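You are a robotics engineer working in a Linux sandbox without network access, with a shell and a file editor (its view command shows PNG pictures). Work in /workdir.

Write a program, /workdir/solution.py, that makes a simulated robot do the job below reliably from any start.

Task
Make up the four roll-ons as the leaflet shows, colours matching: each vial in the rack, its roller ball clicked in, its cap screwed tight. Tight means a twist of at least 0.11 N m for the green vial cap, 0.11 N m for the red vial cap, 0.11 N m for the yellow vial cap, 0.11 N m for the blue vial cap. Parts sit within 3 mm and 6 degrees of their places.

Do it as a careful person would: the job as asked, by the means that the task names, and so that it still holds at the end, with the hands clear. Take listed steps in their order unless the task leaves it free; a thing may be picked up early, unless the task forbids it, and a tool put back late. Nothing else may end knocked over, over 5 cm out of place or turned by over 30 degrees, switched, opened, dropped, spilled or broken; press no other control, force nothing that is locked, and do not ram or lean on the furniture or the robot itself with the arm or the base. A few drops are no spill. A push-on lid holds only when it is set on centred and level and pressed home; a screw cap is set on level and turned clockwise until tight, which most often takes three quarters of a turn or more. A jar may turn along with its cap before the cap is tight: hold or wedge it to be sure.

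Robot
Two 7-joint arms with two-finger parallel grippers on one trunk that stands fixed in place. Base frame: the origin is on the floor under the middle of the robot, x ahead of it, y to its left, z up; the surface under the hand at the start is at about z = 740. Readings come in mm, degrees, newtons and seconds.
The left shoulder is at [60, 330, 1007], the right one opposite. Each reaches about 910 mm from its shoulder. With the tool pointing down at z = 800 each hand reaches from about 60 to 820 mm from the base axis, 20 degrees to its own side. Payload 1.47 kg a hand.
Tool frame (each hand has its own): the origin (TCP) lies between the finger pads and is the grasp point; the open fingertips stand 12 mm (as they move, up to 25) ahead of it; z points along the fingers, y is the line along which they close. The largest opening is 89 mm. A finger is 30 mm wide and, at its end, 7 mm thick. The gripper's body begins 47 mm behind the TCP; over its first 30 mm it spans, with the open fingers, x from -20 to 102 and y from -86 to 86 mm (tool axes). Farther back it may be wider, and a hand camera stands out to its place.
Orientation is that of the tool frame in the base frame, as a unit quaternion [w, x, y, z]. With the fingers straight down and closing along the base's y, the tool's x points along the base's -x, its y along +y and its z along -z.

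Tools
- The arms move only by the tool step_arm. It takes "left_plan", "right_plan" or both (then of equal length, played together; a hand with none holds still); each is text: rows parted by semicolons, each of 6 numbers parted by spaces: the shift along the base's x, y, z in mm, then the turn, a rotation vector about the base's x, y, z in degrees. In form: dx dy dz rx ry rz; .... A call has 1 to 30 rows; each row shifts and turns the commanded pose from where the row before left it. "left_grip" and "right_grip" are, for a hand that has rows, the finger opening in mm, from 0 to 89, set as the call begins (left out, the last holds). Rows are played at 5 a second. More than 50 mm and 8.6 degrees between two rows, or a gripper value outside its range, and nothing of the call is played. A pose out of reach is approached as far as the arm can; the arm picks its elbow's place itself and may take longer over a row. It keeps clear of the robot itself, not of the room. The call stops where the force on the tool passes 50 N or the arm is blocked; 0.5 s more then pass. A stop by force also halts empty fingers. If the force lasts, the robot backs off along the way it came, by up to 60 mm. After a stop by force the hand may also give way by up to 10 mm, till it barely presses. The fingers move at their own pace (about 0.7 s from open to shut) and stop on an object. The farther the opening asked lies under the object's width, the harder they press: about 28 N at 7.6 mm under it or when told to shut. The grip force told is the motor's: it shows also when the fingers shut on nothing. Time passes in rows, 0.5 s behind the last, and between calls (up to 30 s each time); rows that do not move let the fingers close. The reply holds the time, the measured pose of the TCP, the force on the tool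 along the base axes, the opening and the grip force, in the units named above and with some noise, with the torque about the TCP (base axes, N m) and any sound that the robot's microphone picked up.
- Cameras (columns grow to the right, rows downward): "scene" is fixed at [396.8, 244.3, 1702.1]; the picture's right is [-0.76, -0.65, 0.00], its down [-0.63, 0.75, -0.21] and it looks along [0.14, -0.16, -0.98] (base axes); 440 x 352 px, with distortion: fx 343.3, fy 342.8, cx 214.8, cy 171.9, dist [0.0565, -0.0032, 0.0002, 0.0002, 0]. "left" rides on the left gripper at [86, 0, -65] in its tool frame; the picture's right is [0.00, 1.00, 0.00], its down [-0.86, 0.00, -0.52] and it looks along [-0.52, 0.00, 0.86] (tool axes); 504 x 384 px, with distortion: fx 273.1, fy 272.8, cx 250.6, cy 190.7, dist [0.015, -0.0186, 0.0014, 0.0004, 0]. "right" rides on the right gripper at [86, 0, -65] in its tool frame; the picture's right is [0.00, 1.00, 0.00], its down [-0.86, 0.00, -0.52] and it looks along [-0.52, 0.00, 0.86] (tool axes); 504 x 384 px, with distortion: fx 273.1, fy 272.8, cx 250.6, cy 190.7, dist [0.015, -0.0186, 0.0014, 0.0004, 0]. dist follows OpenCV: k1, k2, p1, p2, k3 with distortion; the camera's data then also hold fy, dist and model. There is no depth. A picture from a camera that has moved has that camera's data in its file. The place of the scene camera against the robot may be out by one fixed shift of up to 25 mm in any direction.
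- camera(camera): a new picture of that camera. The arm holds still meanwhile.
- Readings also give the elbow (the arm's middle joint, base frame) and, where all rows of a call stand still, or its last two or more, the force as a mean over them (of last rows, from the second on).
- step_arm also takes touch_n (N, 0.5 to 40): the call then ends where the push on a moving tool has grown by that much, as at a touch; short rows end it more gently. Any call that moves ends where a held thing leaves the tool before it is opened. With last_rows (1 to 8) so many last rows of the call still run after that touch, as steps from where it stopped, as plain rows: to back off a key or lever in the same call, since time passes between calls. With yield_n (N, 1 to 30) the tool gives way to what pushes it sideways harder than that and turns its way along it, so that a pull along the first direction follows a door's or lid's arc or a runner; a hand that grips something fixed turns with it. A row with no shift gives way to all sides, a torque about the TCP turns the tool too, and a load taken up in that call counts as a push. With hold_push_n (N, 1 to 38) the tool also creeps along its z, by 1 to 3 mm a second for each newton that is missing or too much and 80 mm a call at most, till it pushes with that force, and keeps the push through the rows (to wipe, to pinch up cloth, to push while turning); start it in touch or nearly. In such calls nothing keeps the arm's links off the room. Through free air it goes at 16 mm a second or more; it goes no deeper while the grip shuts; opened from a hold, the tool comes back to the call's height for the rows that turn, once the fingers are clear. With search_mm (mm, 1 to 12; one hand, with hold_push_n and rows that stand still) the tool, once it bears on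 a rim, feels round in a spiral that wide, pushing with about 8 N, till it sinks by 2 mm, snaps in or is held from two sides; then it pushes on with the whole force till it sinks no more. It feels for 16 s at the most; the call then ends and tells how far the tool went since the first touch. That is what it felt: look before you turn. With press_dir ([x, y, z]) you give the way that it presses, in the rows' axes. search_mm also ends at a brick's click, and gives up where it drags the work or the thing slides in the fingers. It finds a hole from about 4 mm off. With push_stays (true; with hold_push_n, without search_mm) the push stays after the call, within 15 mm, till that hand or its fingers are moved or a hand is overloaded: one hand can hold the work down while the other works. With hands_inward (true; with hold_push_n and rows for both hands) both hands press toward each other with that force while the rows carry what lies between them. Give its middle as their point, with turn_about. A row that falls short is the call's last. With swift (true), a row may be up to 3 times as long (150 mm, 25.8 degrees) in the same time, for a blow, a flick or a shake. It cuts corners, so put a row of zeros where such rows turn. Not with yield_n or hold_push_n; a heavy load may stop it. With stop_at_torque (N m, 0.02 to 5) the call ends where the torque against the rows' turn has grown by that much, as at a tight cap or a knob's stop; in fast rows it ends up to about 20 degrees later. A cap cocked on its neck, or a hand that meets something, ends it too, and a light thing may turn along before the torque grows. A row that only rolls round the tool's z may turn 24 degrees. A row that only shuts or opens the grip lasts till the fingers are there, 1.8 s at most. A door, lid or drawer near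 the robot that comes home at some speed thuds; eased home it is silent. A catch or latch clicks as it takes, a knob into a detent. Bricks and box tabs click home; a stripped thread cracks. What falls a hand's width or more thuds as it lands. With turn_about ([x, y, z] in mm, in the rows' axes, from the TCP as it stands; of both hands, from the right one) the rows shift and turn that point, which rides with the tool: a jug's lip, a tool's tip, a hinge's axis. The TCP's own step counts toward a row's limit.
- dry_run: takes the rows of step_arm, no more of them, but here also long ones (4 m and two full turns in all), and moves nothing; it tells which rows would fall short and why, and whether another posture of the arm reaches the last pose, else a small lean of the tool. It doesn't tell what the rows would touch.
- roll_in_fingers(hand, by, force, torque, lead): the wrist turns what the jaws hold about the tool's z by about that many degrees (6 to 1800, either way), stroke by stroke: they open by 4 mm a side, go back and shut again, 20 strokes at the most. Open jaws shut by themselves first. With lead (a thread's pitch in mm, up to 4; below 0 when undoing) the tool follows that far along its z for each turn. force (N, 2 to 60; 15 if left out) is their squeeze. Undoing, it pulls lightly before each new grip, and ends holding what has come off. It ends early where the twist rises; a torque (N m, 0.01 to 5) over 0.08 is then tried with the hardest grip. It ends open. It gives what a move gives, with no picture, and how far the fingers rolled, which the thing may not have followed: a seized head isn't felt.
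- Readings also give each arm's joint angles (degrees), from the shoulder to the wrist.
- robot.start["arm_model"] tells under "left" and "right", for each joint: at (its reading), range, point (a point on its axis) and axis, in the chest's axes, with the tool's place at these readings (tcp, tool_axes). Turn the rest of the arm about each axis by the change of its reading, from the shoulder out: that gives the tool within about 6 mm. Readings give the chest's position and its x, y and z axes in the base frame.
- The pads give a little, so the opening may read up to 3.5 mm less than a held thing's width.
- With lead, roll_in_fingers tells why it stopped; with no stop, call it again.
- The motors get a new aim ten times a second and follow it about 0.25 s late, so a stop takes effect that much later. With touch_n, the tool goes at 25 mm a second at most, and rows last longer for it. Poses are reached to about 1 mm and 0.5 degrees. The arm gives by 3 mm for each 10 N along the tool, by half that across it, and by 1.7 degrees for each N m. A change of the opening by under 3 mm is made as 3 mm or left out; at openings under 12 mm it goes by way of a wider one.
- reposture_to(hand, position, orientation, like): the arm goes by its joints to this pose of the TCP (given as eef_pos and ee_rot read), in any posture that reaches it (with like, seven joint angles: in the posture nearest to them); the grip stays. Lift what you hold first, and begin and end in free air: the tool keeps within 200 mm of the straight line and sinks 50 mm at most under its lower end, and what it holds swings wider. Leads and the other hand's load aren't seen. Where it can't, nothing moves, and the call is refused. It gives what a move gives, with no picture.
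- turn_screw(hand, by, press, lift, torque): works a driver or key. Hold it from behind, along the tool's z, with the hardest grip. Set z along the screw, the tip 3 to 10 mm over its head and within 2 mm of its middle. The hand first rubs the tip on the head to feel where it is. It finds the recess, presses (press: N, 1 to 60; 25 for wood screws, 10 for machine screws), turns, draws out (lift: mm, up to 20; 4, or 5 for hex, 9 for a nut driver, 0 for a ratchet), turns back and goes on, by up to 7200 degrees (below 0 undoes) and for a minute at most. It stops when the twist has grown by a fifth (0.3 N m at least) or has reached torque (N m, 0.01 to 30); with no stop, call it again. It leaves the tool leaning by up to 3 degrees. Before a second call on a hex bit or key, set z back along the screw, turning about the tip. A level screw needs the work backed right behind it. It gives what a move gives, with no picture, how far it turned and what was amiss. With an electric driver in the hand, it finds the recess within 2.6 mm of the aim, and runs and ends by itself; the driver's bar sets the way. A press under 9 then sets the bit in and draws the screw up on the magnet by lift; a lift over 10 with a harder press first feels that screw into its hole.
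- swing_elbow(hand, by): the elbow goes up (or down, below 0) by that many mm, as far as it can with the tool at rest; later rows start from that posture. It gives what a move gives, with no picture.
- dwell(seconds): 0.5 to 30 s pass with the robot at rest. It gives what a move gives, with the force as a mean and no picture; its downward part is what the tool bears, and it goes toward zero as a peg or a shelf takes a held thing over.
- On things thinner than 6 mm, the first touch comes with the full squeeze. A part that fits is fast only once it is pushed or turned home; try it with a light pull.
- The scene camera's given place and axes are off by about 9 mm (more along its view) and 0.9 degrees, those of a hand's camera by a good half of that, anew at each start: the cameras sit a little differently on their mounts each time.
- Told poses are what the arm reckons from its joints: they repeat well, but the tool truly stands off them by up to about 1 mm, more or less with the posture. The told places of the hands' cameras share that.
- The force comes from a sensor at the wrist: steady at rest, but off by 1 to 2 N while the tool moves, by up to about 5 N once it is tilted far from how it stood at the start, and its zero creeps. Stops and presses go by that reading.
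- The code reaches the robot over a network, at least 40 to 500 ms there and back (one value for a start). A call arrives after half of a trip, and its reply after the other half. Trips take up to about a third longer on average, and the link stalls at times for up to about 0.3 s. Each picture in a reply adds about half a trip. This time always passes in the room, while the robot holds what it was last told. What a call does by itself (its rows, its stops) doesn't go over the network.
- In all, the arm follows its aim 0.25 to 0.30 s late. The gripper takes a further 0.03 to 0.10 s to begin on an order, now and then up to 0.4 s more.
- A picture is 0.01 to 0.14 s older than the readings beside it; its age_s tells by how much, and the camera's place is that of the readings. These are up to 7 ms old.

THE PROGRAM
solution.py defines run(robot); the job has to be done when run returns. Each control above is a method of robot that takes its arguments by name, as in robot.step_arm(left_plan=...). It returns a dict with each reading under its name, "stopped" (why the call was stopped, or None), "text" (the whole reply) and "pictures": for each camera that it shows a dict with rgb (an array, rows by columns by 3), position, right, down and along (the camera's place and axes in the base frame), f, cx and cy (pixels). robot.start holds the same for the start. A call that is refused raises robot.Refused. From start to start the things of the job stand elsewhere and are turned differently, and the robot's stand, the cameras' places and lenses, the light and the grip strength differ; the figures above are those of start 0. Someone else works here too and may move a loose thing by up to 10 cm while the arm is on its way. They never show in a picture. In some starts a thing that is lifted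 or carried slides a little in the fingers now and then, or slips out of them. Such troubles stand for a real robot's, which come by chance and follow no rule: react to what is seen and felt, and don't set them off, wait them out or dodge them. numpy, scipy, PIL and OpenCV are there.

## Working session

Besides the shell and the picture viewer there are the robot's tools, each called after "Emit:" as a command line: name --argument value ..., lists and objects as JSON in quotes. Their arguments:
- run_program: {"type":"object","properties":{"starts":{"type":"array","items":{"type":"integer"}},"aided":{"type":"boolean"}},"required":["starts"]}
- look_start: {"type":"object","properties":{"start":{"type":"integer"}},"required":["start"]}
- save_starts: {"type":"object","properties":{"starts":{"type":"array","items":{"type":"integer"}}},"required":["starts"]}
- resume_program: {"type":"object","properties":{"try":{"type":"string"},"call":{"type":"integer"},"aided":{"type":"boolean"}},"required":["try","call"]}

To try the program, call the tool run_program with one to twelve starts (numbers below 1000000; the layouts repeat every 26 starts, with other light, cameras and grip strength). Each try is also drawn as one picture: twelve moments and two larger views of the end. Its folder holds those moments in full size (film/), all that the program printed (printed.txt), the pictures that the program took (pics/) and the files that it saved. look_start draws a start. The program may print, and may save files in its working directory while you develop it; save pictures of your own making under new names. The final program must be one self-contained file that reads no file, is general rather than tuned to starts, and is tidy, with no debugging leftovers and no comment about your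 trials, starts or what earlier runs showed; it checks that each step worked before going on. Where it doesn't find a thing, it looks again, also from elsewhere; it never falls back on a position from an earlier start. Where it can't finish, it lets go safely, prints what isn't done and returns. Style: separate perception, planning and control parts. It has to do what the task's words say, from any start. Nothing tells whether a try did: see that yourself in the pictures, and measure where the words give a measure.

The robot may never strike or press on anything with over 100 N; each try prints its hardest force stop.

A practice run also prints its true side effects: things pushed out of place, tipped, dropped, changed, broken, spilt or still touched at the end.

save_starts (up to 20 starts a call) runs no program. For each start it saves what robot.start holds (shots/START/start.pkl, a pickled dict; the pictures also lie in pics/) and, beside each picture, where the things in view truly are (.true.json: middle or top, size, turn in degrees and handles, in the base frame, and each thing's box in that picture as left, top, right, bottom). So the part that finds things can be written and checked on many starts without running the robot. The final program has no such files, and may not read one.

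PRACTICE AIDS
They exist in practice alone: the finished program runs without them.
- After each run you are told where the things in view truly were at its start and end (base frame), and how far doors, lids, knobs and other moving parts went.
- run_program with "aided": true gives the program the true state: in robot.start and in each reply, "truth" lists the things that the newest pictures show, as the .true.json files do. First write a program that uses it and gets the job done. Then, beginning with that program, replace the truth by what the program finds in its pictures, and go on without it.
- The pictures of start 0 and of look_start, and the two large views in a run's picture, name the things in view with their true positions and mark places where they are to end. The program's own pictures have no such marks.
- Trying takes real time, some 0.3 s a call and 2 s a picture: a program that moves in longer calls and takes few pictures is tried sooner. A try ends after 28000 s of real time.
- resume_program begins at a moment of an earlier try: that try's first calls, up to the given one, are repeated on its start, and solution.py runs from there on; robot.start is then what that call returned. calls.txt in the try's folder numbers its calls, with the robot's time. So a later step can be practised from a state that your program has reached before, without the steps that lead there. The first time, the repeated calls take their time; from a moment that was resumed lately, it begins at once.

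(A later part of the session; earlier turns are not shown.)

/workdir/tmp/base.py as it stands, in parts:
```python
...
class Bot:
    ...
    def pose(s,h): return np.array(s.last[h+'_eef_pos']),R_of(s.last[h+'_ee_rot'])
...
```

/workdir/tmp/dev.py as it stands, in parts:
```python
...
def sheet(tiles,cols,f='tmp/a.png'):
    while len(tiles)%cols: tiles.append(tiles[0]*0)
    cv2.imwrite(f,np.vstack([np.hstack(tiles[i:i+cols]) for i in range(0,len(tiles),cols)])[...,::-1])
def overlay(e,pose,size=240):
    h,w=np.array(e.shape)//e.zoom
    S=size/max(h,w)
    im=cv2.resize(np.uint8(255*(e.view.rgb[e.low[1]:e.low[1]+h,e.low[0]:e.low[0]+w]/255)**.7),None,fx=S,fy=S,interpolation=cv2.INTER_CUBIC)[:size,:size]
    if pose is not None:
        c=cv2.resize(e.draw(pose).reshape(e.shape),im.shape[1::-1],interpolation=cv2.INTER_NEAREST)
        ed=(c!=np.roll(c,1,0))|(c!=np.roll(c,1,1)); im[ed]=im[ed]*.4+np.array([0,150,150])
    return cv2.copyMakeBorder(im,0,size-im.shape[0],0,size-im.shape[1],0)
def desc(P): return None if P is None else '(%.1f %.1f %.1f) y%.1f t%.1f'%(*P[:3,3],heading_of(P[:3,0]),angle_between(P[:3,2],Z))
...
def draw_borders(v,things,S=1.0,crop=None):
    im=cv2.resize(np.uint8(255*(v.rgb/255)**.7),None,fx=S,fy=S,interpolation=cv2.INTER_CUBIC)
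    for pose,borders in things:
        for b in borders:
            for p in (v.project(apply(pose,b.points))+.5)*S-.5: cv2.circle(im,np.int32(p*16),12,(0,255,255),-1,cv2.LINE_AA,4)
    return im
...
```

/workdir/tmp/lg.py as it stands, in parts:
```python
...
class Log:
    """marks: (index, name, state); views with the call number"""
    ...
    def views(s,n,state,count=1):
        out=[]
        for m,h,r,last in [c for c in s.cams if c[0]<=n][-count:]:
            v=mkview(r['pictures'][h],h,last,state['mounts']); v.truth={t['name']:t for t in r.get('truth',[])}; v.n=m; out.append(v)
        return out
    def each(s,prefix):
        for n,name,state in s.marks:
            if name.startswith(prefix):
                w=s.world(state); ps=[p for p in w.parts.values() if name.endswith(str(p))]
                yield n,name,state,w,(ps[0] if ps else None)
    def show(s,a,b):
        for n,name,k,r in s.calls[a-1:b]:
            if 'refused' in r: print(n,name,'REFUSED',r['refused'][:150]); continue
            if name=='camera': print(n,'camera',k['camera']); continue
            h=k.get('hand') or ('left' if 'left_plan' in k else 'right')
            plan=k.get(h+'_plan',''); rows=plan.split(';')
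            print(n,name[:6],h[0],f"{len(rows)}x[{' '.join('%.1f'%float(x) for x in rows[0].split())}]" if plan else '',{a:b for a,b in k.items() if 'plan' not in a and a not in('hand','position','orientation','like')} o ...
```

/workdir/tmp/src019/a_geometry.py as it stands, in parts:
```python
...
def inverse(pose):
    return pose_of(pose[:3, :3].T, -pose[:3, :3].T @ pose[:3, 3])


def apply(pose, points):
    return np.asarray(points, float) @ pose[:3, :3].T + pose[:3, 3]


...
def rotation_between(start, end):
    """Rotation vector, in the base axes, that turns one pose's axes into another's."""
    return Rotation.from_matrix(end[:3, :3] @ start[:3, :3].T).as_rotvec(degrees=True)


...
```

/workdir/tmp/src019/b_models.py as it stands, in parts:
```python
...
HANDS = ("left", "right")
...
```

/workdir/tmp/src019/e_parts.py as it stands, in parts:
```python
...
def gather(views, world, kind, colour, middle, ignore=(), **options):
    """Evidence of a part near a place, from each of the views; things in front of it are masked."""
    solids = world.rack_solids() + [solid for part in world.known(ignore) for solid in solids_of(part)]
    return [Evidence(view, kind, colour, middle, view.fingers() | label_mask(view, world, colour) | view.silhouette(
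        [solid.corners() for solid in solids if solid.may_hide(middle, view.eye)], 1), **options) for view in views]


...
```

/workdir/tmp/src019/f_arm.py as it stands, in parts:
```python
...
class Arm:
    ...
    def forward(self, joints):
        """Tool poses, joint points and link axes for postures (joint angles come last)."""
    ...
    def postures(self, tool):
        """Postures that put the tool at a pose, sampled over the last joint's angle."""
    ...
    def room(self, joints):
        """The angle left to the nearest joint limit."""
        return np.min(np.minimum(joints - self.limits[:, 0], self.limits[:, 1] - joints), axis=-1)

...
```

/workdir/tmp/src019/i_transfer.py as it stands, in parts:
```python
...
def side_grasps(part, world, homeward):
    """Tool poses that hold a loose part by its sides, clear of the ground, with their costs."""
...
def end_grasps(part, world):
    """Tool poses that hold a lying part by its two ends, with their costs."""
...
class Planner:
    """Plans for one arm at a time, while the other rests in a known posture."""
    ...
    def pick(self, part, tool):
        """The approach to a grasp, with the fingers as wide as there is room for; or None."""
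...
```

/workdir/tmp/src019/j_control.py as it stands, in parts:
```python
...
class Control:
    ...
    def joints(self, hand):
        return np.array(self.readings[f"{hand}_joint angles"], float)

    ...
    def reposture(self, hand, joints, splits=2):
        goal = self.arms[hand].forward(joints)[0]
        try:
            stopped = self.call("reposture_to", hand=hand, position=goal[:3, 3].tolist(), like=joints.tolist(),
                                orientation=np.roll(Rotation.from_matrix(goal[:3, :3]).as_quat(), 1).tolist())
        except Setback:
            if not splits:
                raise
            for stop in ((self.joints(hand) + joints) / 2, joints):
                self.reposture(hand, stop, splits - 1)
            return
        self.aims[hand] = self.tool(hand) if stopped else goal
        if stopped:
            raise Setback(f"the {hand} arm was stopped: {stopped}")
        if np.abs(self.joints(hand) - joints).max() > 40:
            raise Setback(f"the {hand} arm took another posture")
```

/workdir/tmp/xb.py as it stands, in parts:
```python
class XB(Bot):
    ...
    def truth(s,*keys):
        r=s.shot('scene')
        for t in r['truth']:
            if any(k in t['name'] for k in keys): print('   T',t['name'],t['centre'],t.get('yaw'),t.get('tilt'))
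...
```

View /workdir/tmp/a.png

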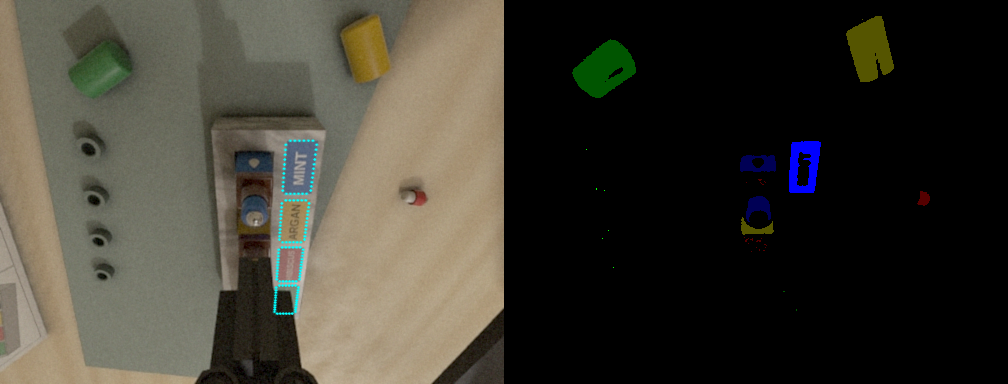

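```bash
cd /workdir
cat > tmp/ph.py <<'E'
exec(open('/workdir/tmp/lg.py').read())
for run in sys.argv[1:]:
    L=Log(run); out=[]
    for n,name,state,w,p in L.each('press_home'):
        h=state['working']; fs=[]; snap=False
        if any('snap' in str(c[3].get('heard')) for c in L.calls[n-3:n]): out.append('early'); continue
        for m,nm,k,r in L.calls[n:n+32]:
            if nm!='step_arm' or k.get(h+'_plan','').count(';')!=1: break
            fs.append(r[h+'_ft_force'][2])
            if r.get('heard') or r['stopped']: snap=r.get('heard') or 'STOP'; break
        out.append(f"{'V' if state['held'][0]=='None' else 'H'}{max(fs+[0]):.0f}:{snap}")
    print(run[4:],*out)
E
python3 tmp/ph.py $(for s in 0 1 2 3 4 5 6 7 8 9 10 11; do echo 019_start$s; done)
```

```text
start0 H12:snap H25:snap H12:snap H13:snap
start1 H16:snap H14:snap H15:snap H48:False V31:snap
start2 H24:snap H49:False V25:snap H16:snap H16:snap
start3 H16:snap H24:snap early H20:snap
start4 H22:snap H14:snap H19:snap H18:snap
start5 H22:snap H24:snap H47:STOP H19:snap V27:snap
start6 H26:snap H18:snap H14:snap
start7 H20:snap H24:snap H22:snap H17:snap
start8 H49:STOP H25:snap H16:snap H16:snap
start9 H16:snap H20:snap H23:snap
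start10 H27:snap H22:snap H14:snap H26:snap
start11 H18:snap H36:snap H24:snap H18:snap
```

```bash
cd /workdir && cat > tmp/q.py <<'E'
exec(open('tmp/lg.py').read())
L=Log('019_start8'); tiles=[]
for n,name,state,w,p in L.each('transfer green roller'):
    pl=Planner(w,L.arms,state['resting'])
    print(n,desc(p.pose),'axis',p.pose[:3,2].round(2),'in board',apply(inverse(w.board),p.middle),'leaflet',apply(inverse(w.leaflet),p.middle),[t for k,t in L.views(n,state)[0].truth.items() if 'green roller' in k][0]['centre'],len(side_grasps(p,w,False)),len(end_grasps(p,w)))
    if not tiles:
        for v in L.views(n,state,3):
            e=gather([v],w,p.kind,p.colour,p.middle,[p],slack=20)[0]; tiles.append(overlay(e,p.pose,300))
        for c,tool in end_grasps(p,w): print(c,desc(tool),pl.pick(p,tool) is not None,[len(L.arms[h].postures(tool)) for h in HANDS])
for n,name,state,w,p in L.each('pick_up blue cap'):
    print(n,desc(p.pose),p.pose[:3,2].round(2),apply(inverse(w.board),p.middle),[(t['centre'],t['tilt']) for k,t in L.views(n,state)[0].truth.items() if 'blue vial cap' in k],p.middle)
    v=L.views(n+6,state)[0]; e=gather([v],w,p.kind,p.colour,p.middle,[p],slack=30)[0]; tiles.append(overlay(e,p.pose,300))
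sheet(tiles,3)
E
python3 tmp/q.py | cut -c1-220; grep -B4 "met something" runs/019_start8/trace.txt | cut -c1-140
```

```text
324 (769.2 -60.4 747.5) y1.1 t90.0 axis [ 0. -1.  0.] in board [ 151.6 -131.8   -0.5] leaflet [  -6.6 -132.1    7.5] [768.0, -74.0, 747.0] 256 6
130.224739995815 (769.6 -72.4 769.8) y1.1 t150.0 False [0, 0]
130.224739995815 (769.6 -72.4 769.8) y-178.9 t150.0 False [0, 0]
80.03905806918978 (764.4 -72.5 771.0) y1.1 t165.0 False [0, 0]
80.03905806918978 (764.4 -72.5 771.0) y-178.9 t165.0 False [0, 0]
149.07702181602625 (755.9 -72.7 766.9) y1.1 t120.0 False [54, 161]
149.07702181602625 (755.9 -72.7 766.9) y-178.9 t120.0 False [54, 164]
470 (771.2 -61.6 747.5) y-0.9 t90.0 axis [-0. -1.  0.] in board [ 153.1 -133.    -0.5] leaflet [  -5.1 -133.3    7.5] [769.0, -74.0, 747.0] 256 6
597 (770.6 -61.7 747.5) y2.1 t90.0 axis [ 0. -1.  0.] in board [ 153.2 -133.1   -0.5] leaflet [  -5.  -133.4    7.5] [769.0, -74.0, 747.0] 256 6
697 (771.7 -61.6 747.5) y-2.3 t90.0 axis [-0. -1.  0.] in board [ 153.4 -133.    -0.5] leaflet [  -4.8 -133.3    7.5] [769.0, -74.0, 747.0] 256 4
803 (771.1 -61.5 747.5) y-1.4 t90.0 axis [-0. -1.  0.] in board [ 153.  -132.9   -0.5] leaflet [  -5.3 -133.2    7.5] [769.0, -74.0, 747.0] 256 6
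865 (771.3 -61.7 747.5) y-0.8 t90.0 axis [-0. -1.  0.] in board [ 153.3 -133.1   -0.5] leaflet [  -4.9 -133.3    7.5] [769.0, -74.0, 747.0] 256 6
918 (770.9 -61.6 747.5) y-0.8 t90.0 axis [-0. -1.  0.] in board [ 153.  -133.    -0.5] leaflet [  -5.3 -133.3    7.5] [769.0, -74.0, 747.0] 256 6
931 (770.9 -61.6 747.5) y0.4 t90.0 axis [ 0. -1.  0.] in board [ 153.2 -133.    -0.5] leaflet [  -5.1 -133.3    7.5] [769.0, -74.0, 747.0] 256 6
1045 (627.6 -276.6 752.0) y-179.2 t90.0 [-0.  1.  0.] [   8.8 -317.9    4. ] [([628.0, -260.0, 752.0], 90)] [ 627.4 -259.1  752. ]
1068 (627.2 -276.8 753.1) y179.6 t88.2 [0. 1. 0.] [   8.8 -318.1    5.7] [([628.0, -260.0, 752.0], 90)] [ 627.4 -259.3  753.7]
1090 (627.7 -277.0 754.4) y-179.3 t91.8 [-0.  1. -0.] [   8.9 -318.3    5.9] [([628.0, -260.0, 752.0], 90)] [ 627.5 -259.5  753.9]
1045 2008s track_part(blue cap) -> 0.49 moved [ 2.4 -2.8  0. ] turned 5.3
1045 2008s transfer(blue cap) -> right tilt0 open40 cost0 
1049 2013s glance_at(blue cap) -> (628.0 -278.7 752.0|-0.01 1.00 0.00) moved [ 0.4 -2.1  0. ] turned 0.0
1054 2020s lower() -> True height 6.3 lateral 1.1 force [-0.7  1.  -1.1]
Setback: the fingers met something on their way to the blue cap.
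--
1068 2041s track_part(blue cap) -> 0.48 moved [-0.4  1.9  1.7] turned 2.2
1068 2041s transfer(blue cap) -> right tilt14 open40 cost0 
1072 2046s glance_at(blue cap) -> (627.3 -275.2 753.1|0.01 1.00 0.03) moved [0.1 1.6 0. ] turned 0.0
1077 2053s lower() -> True height 6.7 lateral 0.9 force [-0.7  0.1 -0.4]
Setback: the fingers met something on their way to the blue cap.
```

View /workdir/tmp/a.png

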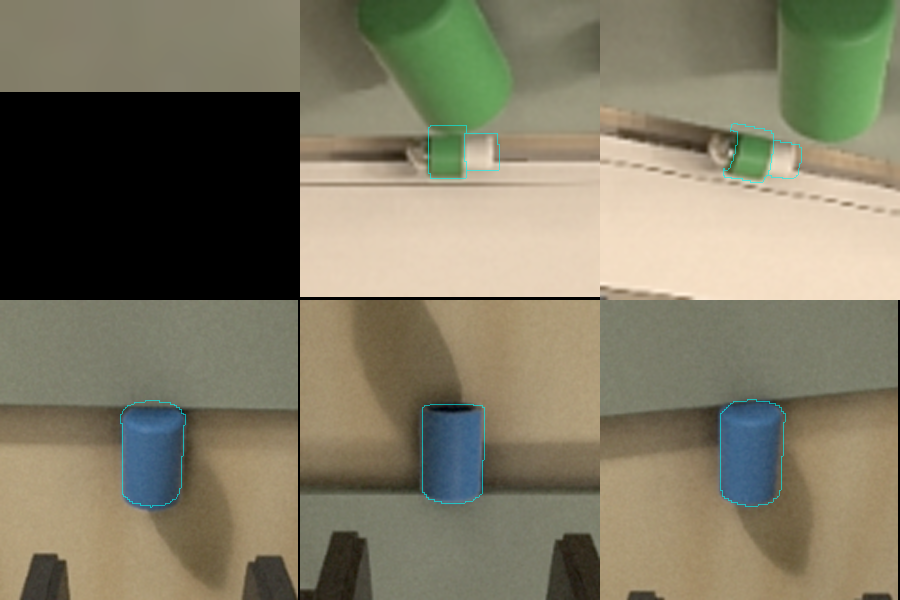

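```bash
cd /workdir
cat > tmp/rf.py <<'E'
exec(open('/workdir/tmp/lg.py').read())
rows=[]
for run in sys.argv[1:]:
    L=Log(run); last=L.st
    for n,name,k,r in L.calls:
        if name=='reposture_to':
            h=k['hand']; a=np.array(last[h+'_joint angles']); b=np.array(k['like']); arm=L.arms[h]
            T=arm.forward(np.linspace(a,b,13))[0]; t=T[:,:3,3]
            astray=np.linalg.norm(t-np.linspace(t[0],t[-1],13),axis=1).max(); sunk=min(t[0,2],t[-1,2])-t[:,2].min()
            o=HANDS[1-HANDS.index(h)]
            rows.append((run[9:],n,h,'refused' in r and r['refused'][:30],a,b,t[0],t[-1],astray,sunk,np.linalg.norm(rotation_between(T[0],T[-1])),arm.room(b[None])[0],np.array(last[o+'_eef_pos']),last[h+'_finger_gap'],None if 'refused' in r else np.array(r[h+'_joint angles'])))
        if name!='camera' and 'refused' not in r: last=r
pickle.dump(rows,open('tmp/rep.pkl','wb'))
np.set_printoptions(precision=0)
print(len(rows),sum(bool(r[3]) for r in rows))
for r in rows:
    if r[3]: print(r[0],r[1],r[2][0],r[4].astype(int),r[5].astype(int),r[6].astype(int),r[7].astype(int),'ast%.0f snk%.0f rot%.0f room%.0f gap%.0f'%(*r[8:12],r[13]))
E
python3 tmp/rf.py $(for s in 0 1 2 3 4 5 6 7 8 9 10 11; do echo 019_start$s; done) | sed 's/  */ /g' | head -70; cat src/f_arm.py | head -60
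```

```text
3126 36
0 425 l [-13 39 31 85 -57 9 -94] [ -43 40 58 109 -128 -54 -123] [ 813 138 1004] [ 447 60 1029] ast73 snk0 rot108 room0 gap24
1 451 r [ 53 9 -50 104 15 73 65] [ 47 32 -39 124 116 87 -146] [ 550 -253 996] [554 -22 894] ast80 snk0 rot157 room15 gap24
3 207 r [ 30 47 -31 47 23 89 150] [101 62 -58 98 -57 49 134] [ 697 -143 994] [568 69 905] ast71 snk5 rot138 room27 gap15
4 59 l [ 144 -45 -131 79 -36 69 95] [ 98 0 -81 75 -6 68 108] [695 365 889] [ 612 191 1302] ast108 snk0 rot37 room52 gap24
4 61 l [ 121 -23 -105 77 -22 69 102] [ 98 0 -81 75 -6 68 108] [ 675 338 1184] [ 612 191 1302] ast33 snk0 rot10 room52 gap24
4 440 r [ 103 26 -100 113 27 73 150] [ 33 25 -39 99 48 89 13] [ 508 -215 994] [ 544 -186 931] ast28 snk8 rot127 room39 gap24
5 230 r [ 35 19 3 110 65 2 -32] [ 24 7 34 136 121 -34 -74] [620 40 970] [ 391 -105 865] ast33 snk0 rot33 room19 gap14
5 500 r [116 -31 -91 129 129 -44 42] [120 -8 -92 129 61 -29 -6] [ 445 -282 866] [ 636 -225 1065] ast58 snk0 rot129 room25 gap24
5 503 r [120 -6 -93 130 60 -27 -4] [123 14 -93 130 -6 -13 -56] [ 636 -225 1066] [ 575 8 1095] ast46 snk0 rot136 room24 gap24
5 506 r [123 14 -92 131 0 -14 -62] [ 126 37 -94 131 -74 1 -105] [ 574 7 1095] [510 8 974] ast41 snk0 rot138 room24 gap24
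5 509 r [ 126 36 -94 131 -76 2 -103] [ 130 60 -95 132 -142 16 -155] [510 8 974] [ 524 -31 1030] ast26 snk3 rot138 room6 gap24
5 512 r [ 130 61 -95 132 -141 16 -155] [ 123 70 -77 133 -129 26 -150] [ 523 -31 1030] [524 -31 906] ast8 snk0 rot0 room11 gap24
5 514 r [ 127 65 -86 132 -135 21 -152] [ 123 70 -77 133 -129 26 -150] [524 -24 970] [524 -31 906] ast2 snk0 rot0 room11 gap24
5 516 r [ 125 68 -82 133 -132 23 -150] [ 123 70 -77 133 -129 26 -150] [523 -25 938] [524 -31 906] ast0 snk0 rot1 room11 gap24
5 550 r [ 91 15 -68 123 -77 29 -44] [ 132 50 -98 139 -148 25 -157] [ 619 -156 981] [ 531 -81 1030] ast36 snk16 rot153 room4 gap24
6 145 l [ 48 58 -21 66 -52 23 89] [ 71 30 -56 90 -97 -28 28] [754 -91 867] [ 602 -97 1063] ast64 snk0 rot111 room27 gap24
6 147 l [ 60 44 -39 78 -74 -2 58] [ 71 30 -56 90 -97 -28 28] [ 701 -139 1004] [ 602 -97 1063] ast16 snk0 rot52 room27 gap24
6 216 l [ 122 38 -114 146 -134 -42 -24] [ 128 -9 -117 143 -84 -40 -31] [331 219 864] [424 31 971] ast42 snk0 rot76 room12 gap24
6 219 l [ 122 -12 -110 143 -85 -37 -32] [ 134 -57 -121 139 -35 -37 -38] [424 31 970] [562 64 891] ast63 snk0 rot75 room15 gap24
6 707 r [118 8 -96 120 -96 -21 -34] [ 128 -17 -103 111 -55 7 -62] [ 510 28 1058] [ 659 -64 1131] ast44 snk0 rot36 room33 gap24
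8 736 r [ 122 55 -68 129 -148 46 -149] [ 107 0 -91 122 -130 -7 -58] [472 117 912] [ 561 -104 997] ast37 snk0 rot179 room31 gap14
9 98 l [ 63 16 -37 91 -116 16 59] [ 84 35 -63 106 -143 -53 6] [ 681 -32 1194] [410 75 865] ast94 snk0 rot120 room2 gap24
9 199 l [ 61 15 -34 91 -119 18 61] [ 81 33 -58 106 -148 -51 10] [ 678 -36 1205] [410 75 863] ast95 snk0 rot121 room4 gap24
9 238 l [ 61 15 -34 91 -119 17 61] [ 80 33 -58 106 -148 -51 10] [ 679 -36 1205] [410 75 862] ast95 snk0 rot121 room4 gap24
9 274 l [ 76 -16 -34 127 -16 60 -130] [ 38 42 27 102 -116 81 138] [408 76 993] [ 545 -137 894] ast81 snk0 rot177 room23 gap24
9 360 l [ 64 15 -37 91 -118 16 61] [ 81 33 -58 106 -148 -51 10] [ 676 -36 1211] [410 75 863] ast94 snk0 rot121 room4 gap24
9 397 l [ 60 15 -32 91 -119 18 61] [ 81 33 -58 106 -148 -51 10] [ 678 -38 1204] [410 75 863] ast95 snk0 rot121 room3 gap24
9 485 r [-30 18 57 100 1 56 23] [-56 -7 104 133 10 45 130] [ 585 -81 1015] [349 -6 862] ast61 snk0 rot92 room22 gap24
9 512 r [-95 -51 95 66 42 84 63] [-55 -77 84 104 80 84 154] [ 575 52 1080] [337 167 867] ast43 snk0 rot90 room7 gap14
9 514 r [-75 -64 90 85 60 84 109] [-55 -77 84 104 80 84 154] [450 137 941] [337 167 867] ast10 snk0 rot46 room7 gap14
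9 516 r [-65 -69 88 94 69 83 131] [-55 -77 84 104 80 84 154] [391 156 896] [337 167 867] ast3 snk0 rot23 room7 gap14
9 517 r [-65 -69 88 94 69 83 131] [-55 -77 84 104 80 84 154] [391 156 896] [337 167 867] ast3 snk0 rot23 room7 gap14
9 519 r [-60 -72 88 99 73 82 143] [-55 -77 84 104 80 84 154] [363 161 879] [337 167 867] ast1 snk0 rot12 room7 gap14
9 521 r [-58 -72 88 102 74 81 148] [-55 -77 84 104 80 84 154] [350 164 872] [337 167 867] ast1 snk0 rot6 room7 gap14
11 386 r [ -21 18 75 105 -19 70 -119] [-11 20 67 114 -68 79 6] [411 33 992] [511 -63 963] ast22 snk6 rot110 room41 gap14
11 515 r [ 72 15 -44 125 40 3 -3] [ 93 35 -45 114 88 -38 -35] [614 -82 945] [ 571 -20 1018] ast33 snk0 rot39 room16 gap24


# ======================================================================================
# Planning: the arms
# ======================================================================================

def spins(axis, angles):
    """Rotation matrices about one axis, for an array of angles."""
    cross = np.cross(np.eye(3), axis)
    angles = np.radians(angles)[..., None, None]
    return np.eye(3) + np.sin(angles) * cross + (1 - np.cos(angles)) * (cross @ cross)


class Arm:
    """Kinematics of one arm: joints about z and y in turn, with offsets at elbow and wrist."""

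    def __init__(self, model, chest):
        self.limits = np.array(model["range"], float) + (14, -14)
        self.limits[3, 1], self.limits[5] = 155, (-55, 128)     # the arm must not fold onto itself
        self.points = apply(chest, model["point"])
        self.axes = unit(model["axis"]) @ chest[:3, :3].T
        tool_axes = Rotation.from_matrix(np.transpose(model["tool_axes"])).as_matrix()
        self.tool = chest @ pose_of(tool_axes, model["tcp"])
        tool, points, links = self.forward(-np.array(model["at"], float))
        self.axes = np.round([link @ axis for link, axis in zip(links, self.axes)])
        self.tool, self.points = tool, points
        self.shoulder = points[0]

    def forward(self, joints):
        """Tool poses, joint points and link axes for postures (joint angles come last)."""
        joints = np.asarray(joints, float)
        axes, origin, points, links = np.eye(3), np.zeros(3), [], []
        for k in range(7):
            point = np.broadcast_to(axes @ self.points[k] + origin, joints.shape[:-1] + (3,))
            axes = axes @ spins(self.axes[k], joints[..., k])
            origin = point - axes @ self.points[k]
            points.append(point)
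            links.append(axes)
        tool = np.zeros(joints.shape[:-1] + (4, 4))
        tool[..., :3, :3], tool[..., 3, 3] = axes @ self.tool[:3, :3], 1
        tool[..., :3, 3] = axes @ self.tool[:3, 3] + origin
        return tool, np.stack(points, axis=-2), np.stack(links, axis=-3)

    def postures(self, tool):
        """Postures that put the tool at a pose, sampled over the last joint's angle."""
        upper, fore = self.points[3] - self.shoulder, self.points[5] - self.points[3]
        upper, fore, sense = upper * (1, 0, 1), fore * (1, 0, 1), self.axes[0, 2]
        roll = np.tile(np.arange(-170.0, 171.0, 4.0), 2)
        branch = np.repeat([1.0, -1.0], len(roll) // 2)
        wrist_axes = tool[:3, :3] @ self.tool[:3, :3].T @ spins(self.axes[6], -roll)
        span = tool[:3, 3] - wrist_axes @ (self.tool[:3, 3] - self.points[5]) - self.shoulder
        bend = ((np.sum(span ** 2, axis=1) - upper @ upper - fore @ fore)
                / (2 * np.linalg.norm(upper) * np.linalg.norm(fore)))
        elbow = np.arccos(np.clip(bend, -1, 1)) + np.arctan2(*upper[::2]) - np.arctan2(*fore[::2])
        flat = upper + spins(Y, np.degrees(elbow)) @ fore
        cone = elbow - np.arctan2(flat[:, 0], flat[:, 2])
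        line, hinge = unit(span), wrist_axes[:, :, 1]
        along = np.sum(line * hinge, axis=1)
        across = hinge - along[:, None] * line
        share = -along / (np.tan(cone) * np.linalg.norm(across, axis=1) + 1e-9)
```

```bash
cd /workdir && cat > tmp/q.py <<'E'
exec(open('tmp/lg.py').read())
L=Log('019_start11'); L.show(606,618); tiles=[]
for n,name,k,r in L.calls[603:620]:
    print(n,[(t['centre'],t['tilt'],t['yaw']) for t in r.get('truth',[]) if t['name']=='blue vial cap'],end='; ')
for n,name,state,w,p in L.each(''):
    if name.startswith(('glance_at blue cap','slide_in_fingers blue cap')) and n<620:
        v=L.views(n,state)[0]; tiles.append(draw_borders(v,[])); print(desc(p.pose),p.middle)
sheet(tiles[-2:],2)
E
python3 tmp/q.py | cut -c1-900; grep -n "blue cap" runs/019_start11/trace.txt | cut -c1-140 | head -20
```

```text
606 camera right
607 step_a r 8x[-0.0 -0.1 -9.0 0.0 0.0 0.0] {'touch_n': 7} [ 619.8 -302.5  791.6] F [ 0.   0.7 -0.1] M [-0.1, -0.01, 0.0] gap 40.5  
608 step_a r 2x[-0.3 -0.1 0.8 0.2 -0.1 0.2]  [ 619.6 -302.4  792.6] F [-0.2  0.4 -0.1] M [-0.06, -0.04, 0.01] gap 40.5  
609 step_a r 12x[0.0 0.0 -1.5 0.0 0.0 0.0] {'touch_n': 4} [ 619.6 -302.8  774.5] F [-0.1  0.5 -0.1] M [-0.07, -0.03, 0.0] gap 40.5  
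610 step_a r 1x[0.0 0.0 0.0 0.0 0.0 0.0] {'right_grip': 0.0} [ 619.7 -302.7  774.7] F [-0.2  0.5  0.1] M [-0.06, -0.05, -0.01] gap 24.1  
611 step_a r 8x[0.1 0.1 11.2 -0.0 0.0 -0.0]  [ 620.1 -301.9  864.4] F [-0.2  0.7 -0.1] M [-0.1, -0.03, 0.0] gap 22.4  
612 camera right
613 repost r   [ 620.4 -301.8  995.3] F [0.1 0.3 0. ] M [-0.04, 0.0, 0.0] gap 22.1  
614 repost r   [420.2 -90.2 862.1] F [-0.2  0.5 -0.1] M [-0.08, -0.04, 0.0] gap 22.1  
615 step_a r 8x[0.0 0.0 -9.4 -0.0 0.0 -0.0] {'touch_n': 7} [419.7 -90.1 787.1] F [-0.1  0.5 -0.1] M [-0.08, -0.03, 0.01] gap 22.1  
616 step_a r 14x[0.0 0.0 -1.5 0.0 0.0 0.0] {'touch_n': 4} [419.5 -90.1 766. ] F [-0.2  0.3  0. ] M [-0.05, -0.04, 0.0] gap 22.1  
617 step_a r 1x[0.0 0.0 0.0 0.0 0.0 0.0] {'right_grip': 32.1} [419.6 -90.  766. ] F [-0.3  0.4  0. ] M [-0.07, -0.04, 0.01] gap 32.0  
618 step_a r 8x[0.0 0.0 12.0 0.0 0.0 0.0]  [420.  -89.7 862.3] F [-0.2  0.4 -0.1] M [-0.06, -0.05, 0.01] gap 32.0  
604 [([617.0, -307.0, 760.0], 90, 145.0)]; 605 [([617.0, -307.0, 760.0], 90, 145.0)]; 606 [([617.0, -307.0, 760.0], 90, 145.0)]; 607 [([617.0, -307.0, 760.0], 90, 145.0)]; 608 [([617.0, -307.0, 760.0], 90, 145.0)]; 609 [([617.0, -307.0, 760.0], 90, 145.0)]; 610 [([617.0, -307.0, 760.0], 90, 146.0)]; 611 [([614.0, -311.0, 882.0], 24, -124.0)]; 612 [([614.0, -312.0, 882.0], 24, -124.0)]; 613 [([614.0, -311.0, 1013.0], 24, -124.0)]; 614 [([432.0, -90.0, 880.0], 24, 0.0)]; 615 [([431.0, -90.0, 805.0], 24, 0.0)]; 616 [([431.0, -90.0, 784.0], 24, 0.0)]; 617 [([438.0, -90.0, 757.0], 0, 0.0)]; 618 [([438.0, -90.0, 757.0], 0, 0.0)]; 619 [([438.0, -90.0, 757.0], 0, 0.0)]; 620 [([438.0, -90.0, 757.0], 0, 0.0)]; (606.7 -321.2 760.0) y145.5 t90.0 [ 616.6 -306.7  760. ]
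(607.2 -320.9 849.9) y145.8 t90.1 [ 617.  -306.5  849.9]
224: 602 1171s track_part(blue cap) -> 0.70 moved [0.5 0.  0. ] turned 2.1
225: 602 1172s transfer(blue cap) -> right tilt0 open40 cost0 
226: 606 1177s glance_at(blue cap) -> (606.5 -321.6 760.0|0.57 0.82 0.00) moved [-0.2 -0.4  0. ] turned 0.0
228: 611 1187s pick_up(blue cap) -> None gap 22.4
229: 612 1188s slide_in_fingers(blue cap) -> None 
230:Setback: the blue cap does not sit in the fingers as it should.
239: 628 1218s track_part(blue cap) -> 0.04 moved [16.3 -0.2  5.2] turned 154.8
240: 631 1222s track_part(blue cap) -> 0.29 moved [-2.1  1.1  3.1] turned 6.6
241: 631 1235s transfer(blue cap) -> left tilt2 open40 cost0 STOPOVER 
242: 638 1251s glance_at(blue cap) -> (420.8 -91.1 768.4|0.88 -0.01 -0.47) moved [-3. -2.  0.] turned 0.0
244: 644 1261s pick_up(blue cap) -> None gap 23.5
252: 656 1280s search(blue cap) -> None 
253: 661 1285s track_part(blue cap) -> 0.03 moved [-0.6  0.2 -0. ] turned 179.2
254: 664 1291s track_part(blue cap) -> 0.28 moved [ 0.7 -0.2  0. ] turned 179.0
255: 664 1310s transfer(blue cap) -> right tilt0 open40 cost0 STOPOVER 
256: 668 1321s glance_at(blue cap) -> (478.1 -73.0 760.0|0.94 -0.34 0.00) moved [0.3 0.4 0. ] turned 0.0
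258: 675 1332s pick_up(blue cap) -> None gap 23.5
261: 690 1359s track_part(blue cap) -> 0.50 moved [0.1 0.  0. ] turned 0.9
262: 690 1360s transfer(blue cap) -> left tilt0 open40 cost0 
263: 694 1366s glance_at(blue cap) -> (444.7 -90.2 752.0|-1.00 -0.02 0.00) moved [ 1.5 -0.1  0. ] turned 0.0
```

View /workdir/tmp/a.png

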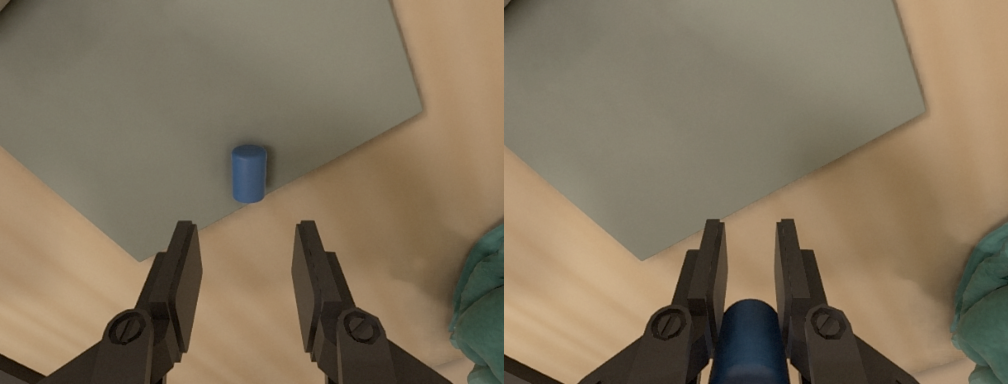

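```bash
cd /workdir && cat tmp/sub.py && sed -n 60,113p src/f_arm.py && cat src/a_geometry.py | sed -n 1,110p
```

```text
def sub(p,*pairs):
    s=open(p).read()
    for a,b in zip(pairs[::2],pairs[1::2]):
        assert s.count(a)==1,(p,a,s.count(a))
        s=s.replace(a,b)
    open(p,'w').write(s)
def cut(p,a,b,new):
    s=open(p).read(); i=s.index(a); j=s.index(b,i) if b else len(s); open(p,'w').write(s[:i]+new+s[j:])
        share = -along / (np.tan(cone) * np.linalg.norm(across, axis=1) + 1e-9)
        valid = (np.abs(bend) < 0.985) & (np.abs(share) < 1)
        side = (share[:, None] * unit(across) + np.cross(line, unit(across))
                * (branch * np.sqrt(np.maximum(1 - share ** 2, 0)))[:, None])
        forearm = np.cos(cone)[:, None] * line + np.sin(cone)[:, None] * side
        normal = np.cross(line, side)
        fore_axes = np.stack([np.cross(normal, forearm), normal, forearm], axis=2)
        arm = fore_axes @ spins(Y, -np.degrees(elbow))
        wrist = fore_axes.transpose(0, 2, 1) @ wrist_axes
        found = []
        for flip in (1, -1):
            found.append(np.degrees(np.column_stack([
                sense * np.arctan2(flip * arm[:, 1, 2], flip * arm[:, 0, 2]),
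                flip * np.arccos(np.clip(arm[:, 2, 2], -1, 1)),
                sense * np.arctan2(flip * arm[:, 2, 1], -flip * arm[:, 2, 0]), elbow,
                sense * np.arctan2(-wrist[:, 0, 1], wrist[:, 1, 1]),
                np.arctan2(-wrist[:, 2, 0], wrist[:, 2, 2]), np.radians(roll)]))[valid])
        found = np.vstack(found)
        return found[self.room(found) > 0]

    def room(self, joints):
        """The angle left to the nearest joint limit."""
        return np.min(np.minimum(joints - self.limits[:, 0], self.limits[:, 1] - joints), axis=-1)

    def strain(self, joints):
        """A cost, comparable to degrees of travel, of postures near the limits or with a low elbow."""
        room = np.minimum(joints - self.limits[:, 0], self.limits[:, 1] - joints)
        return (40 * np.sum(ramp(room, 25, 0) ** 2, axis=-1) + 60 * ramp(joints[..., 3], 55, 33) ** 2
                + 60 * ramp(np.abs(joints[..., 1]), 50, 100) + 40 * ramp(np.abs(joints[..., 5]), 25, 0))

    def follow(self, joints, pose):
        """The nearest postures that take the tool on to a pose, and by how much they miss it."""
        for _ in range(4):
            tool, points, links = self.forward(joints)
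            axes = np.einsum("nkij,kj->nki", links, self.axes)
            slopes = np.concatenate([np.cross(axes, tool[:, None, :3, 3] - points) / 200, axes], axis=2)
            tilt = np.cross(tool[:, :3, :3], pose[:3, :3], axisa=1, axisb=0).sum(axis=1) / 2
            miss = np.concatenate([(pose[:3, 3] - tool[:, :3, 3]) / 200, tilt], axis=1)
            normal = slopes.transpose(0, 2, 1) @ slopes + 1e-3 * np.eye(6)
            joints = joints + np.degrees(slopes @ np.linalg.solve(normal, miss[..., None]))[..., 0]
        return joints, 200 * np.linalg.norm(miss, axis=1)

    LINK_RADII = np.array([65.0] * 3 + [75.0] + [60.0] * 2 + [46.0] * 5 + [46.0] * 2 + [42.0] * 3)

    def links(self, joints):
        """Centres of spheres that cover the arm, up to the gripper."""
        tool, points, links = self.forward(joints)
        elbow, wrist, forearm = points[..., 3, :], points[..., 5, :], links[..., 3, :, 2]
        tcp, ahead = tool[..., :3, 3], tool[..., :3, 2]
        centres = [self.shoulder + share * (elbow - self.shoulder) for share in (0.25, 0.5, 0.75, 1)]
        centres += [wrist - back * forearm for back in (290, 235, 180, 135, 90, 45, 0)]
        centres += [wrist + share * (tcp - 247 * ahead - wrist) for share in (0.5, 1)]
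        centres += [tcp - back * ahead for back in (215, 185, 155)]
        return np.stack(centres, axis=-2)
"""Makes up the four roll-ons: vials into the rack, roller balls clicked in, caps screwed tight.

Lengths are in mm, angles in degrees, forces in N. A pose is a 4 x 4 matrix, in the robot's base
frame unless its name says otherwise. A part's frame has its origin in the middle of its lower end
(as it stands in the finished roll-on) and its z along its axis.
"""
import contextlib
import functools
import itertools
from dataclasses import dataclass, replace

import cv2
import numpy as np
from scipy.ndimage import map_coordinates
from scipy.optimize import minimize
from scipy.spatial.transform import Rotation


# ======================================================================================
# Geometry
# ======================================================================================

X, Y, Z = np.eye(3)


def unit(v):
    v = np.asarray(v, float)
    return v / np.maximum(np.linalg.norm(v, axis=-1, keepdims=True), 1e-12)


def pose_of(axes=None, origin=(0, 0, 0)):
    pose = np.eye(4)
    if axes is not None:
        pose[:3, :3] = axes
    pose[:3, 3] = origin
    return pose


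def shift(vector):
    return pose_of(origin=vector)


def turn(rotation_vector, about=(0, 0, 0)):
    axes = cv2.Rodrigues(np.radians(np.asarray(rotation_vector, float)))[0]
    return pose_of(axes, about - axes @ about)


def twist(values):
    """Pose from a shift and a rotation vector, six numbers in all."""
    return shift(values[:3]) @ turn(values[3:6])


def inverse(pose):
    return pose_of(pose[:3, :3].T, -pose[:3, :3].T @ pose[:3, 3])


def apply(pose, points):
    return np.asarray(points, float) @ pose[:3, :3].T + pose[:3, 3]


def apply_each(poses, points):
    """The points as each of several poses places them."""
    poses = np.asarray(poses)
    return points @ np.swapaxes(poses[..., :3, :3], -1, -2) + poses[..., None, :3, 3]


def rotation_between(start, end):
    """Rotation vector, in the base axes, that turns one pose's axes into another's."""
    return Rotation.from_matrix(end[:3, :3] @ start[:3, :3].T).as_rotvec(degrees=True)


def angle_between(a, b):
    return np.degrees(np.arccos(np.clip(np.sum(unit(a) * unit(b), axis=-1), -1, 1)))


def distance(a, b):
    return float(np.linalg.norm(np.asarray(a) - b))


def heading_of(vector):
    return np.degrees(np.arctan2(vector[1], vector[0]))


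def level(heading):
    return np.array([np.cos(np.radians(heading)), np.sin(np.radians(heading)), 0.0])


def frame(z_axis, y_hint, origin=(0, 0, 0)):
    z_axis = unit(z_axis)
    x_axis = unit(np.cross(y_hint, z_axis))
    return pose_of(np.column_stack([x_axis, np.cross(z_axis, x_axis), z_axis]), origin)


def hand_pose(origin, yaw=0.0, pitch=0.0):
    """Tool pointing down; yaw 0 has the camera toward the robot, a positive pitch raises it."""
    return shift(origin) @ turn(yaw * Z) @ turn((180 + pitch) * Y)


def ramp(x, zero, one):
    return np.clip((x - zero) / (one - zero), 0, 1)


def wrap(angles):
    return (angles + 180) % 360 - 180


def between(start, end, share):
    """The pose that lies this share of the way along a straight move."""
    return (shift(share * (end[:3, 3] - start[:3, 3]))
            @ turn(share * rotation_between(start, end), start[:3, 3]) @ start)
```

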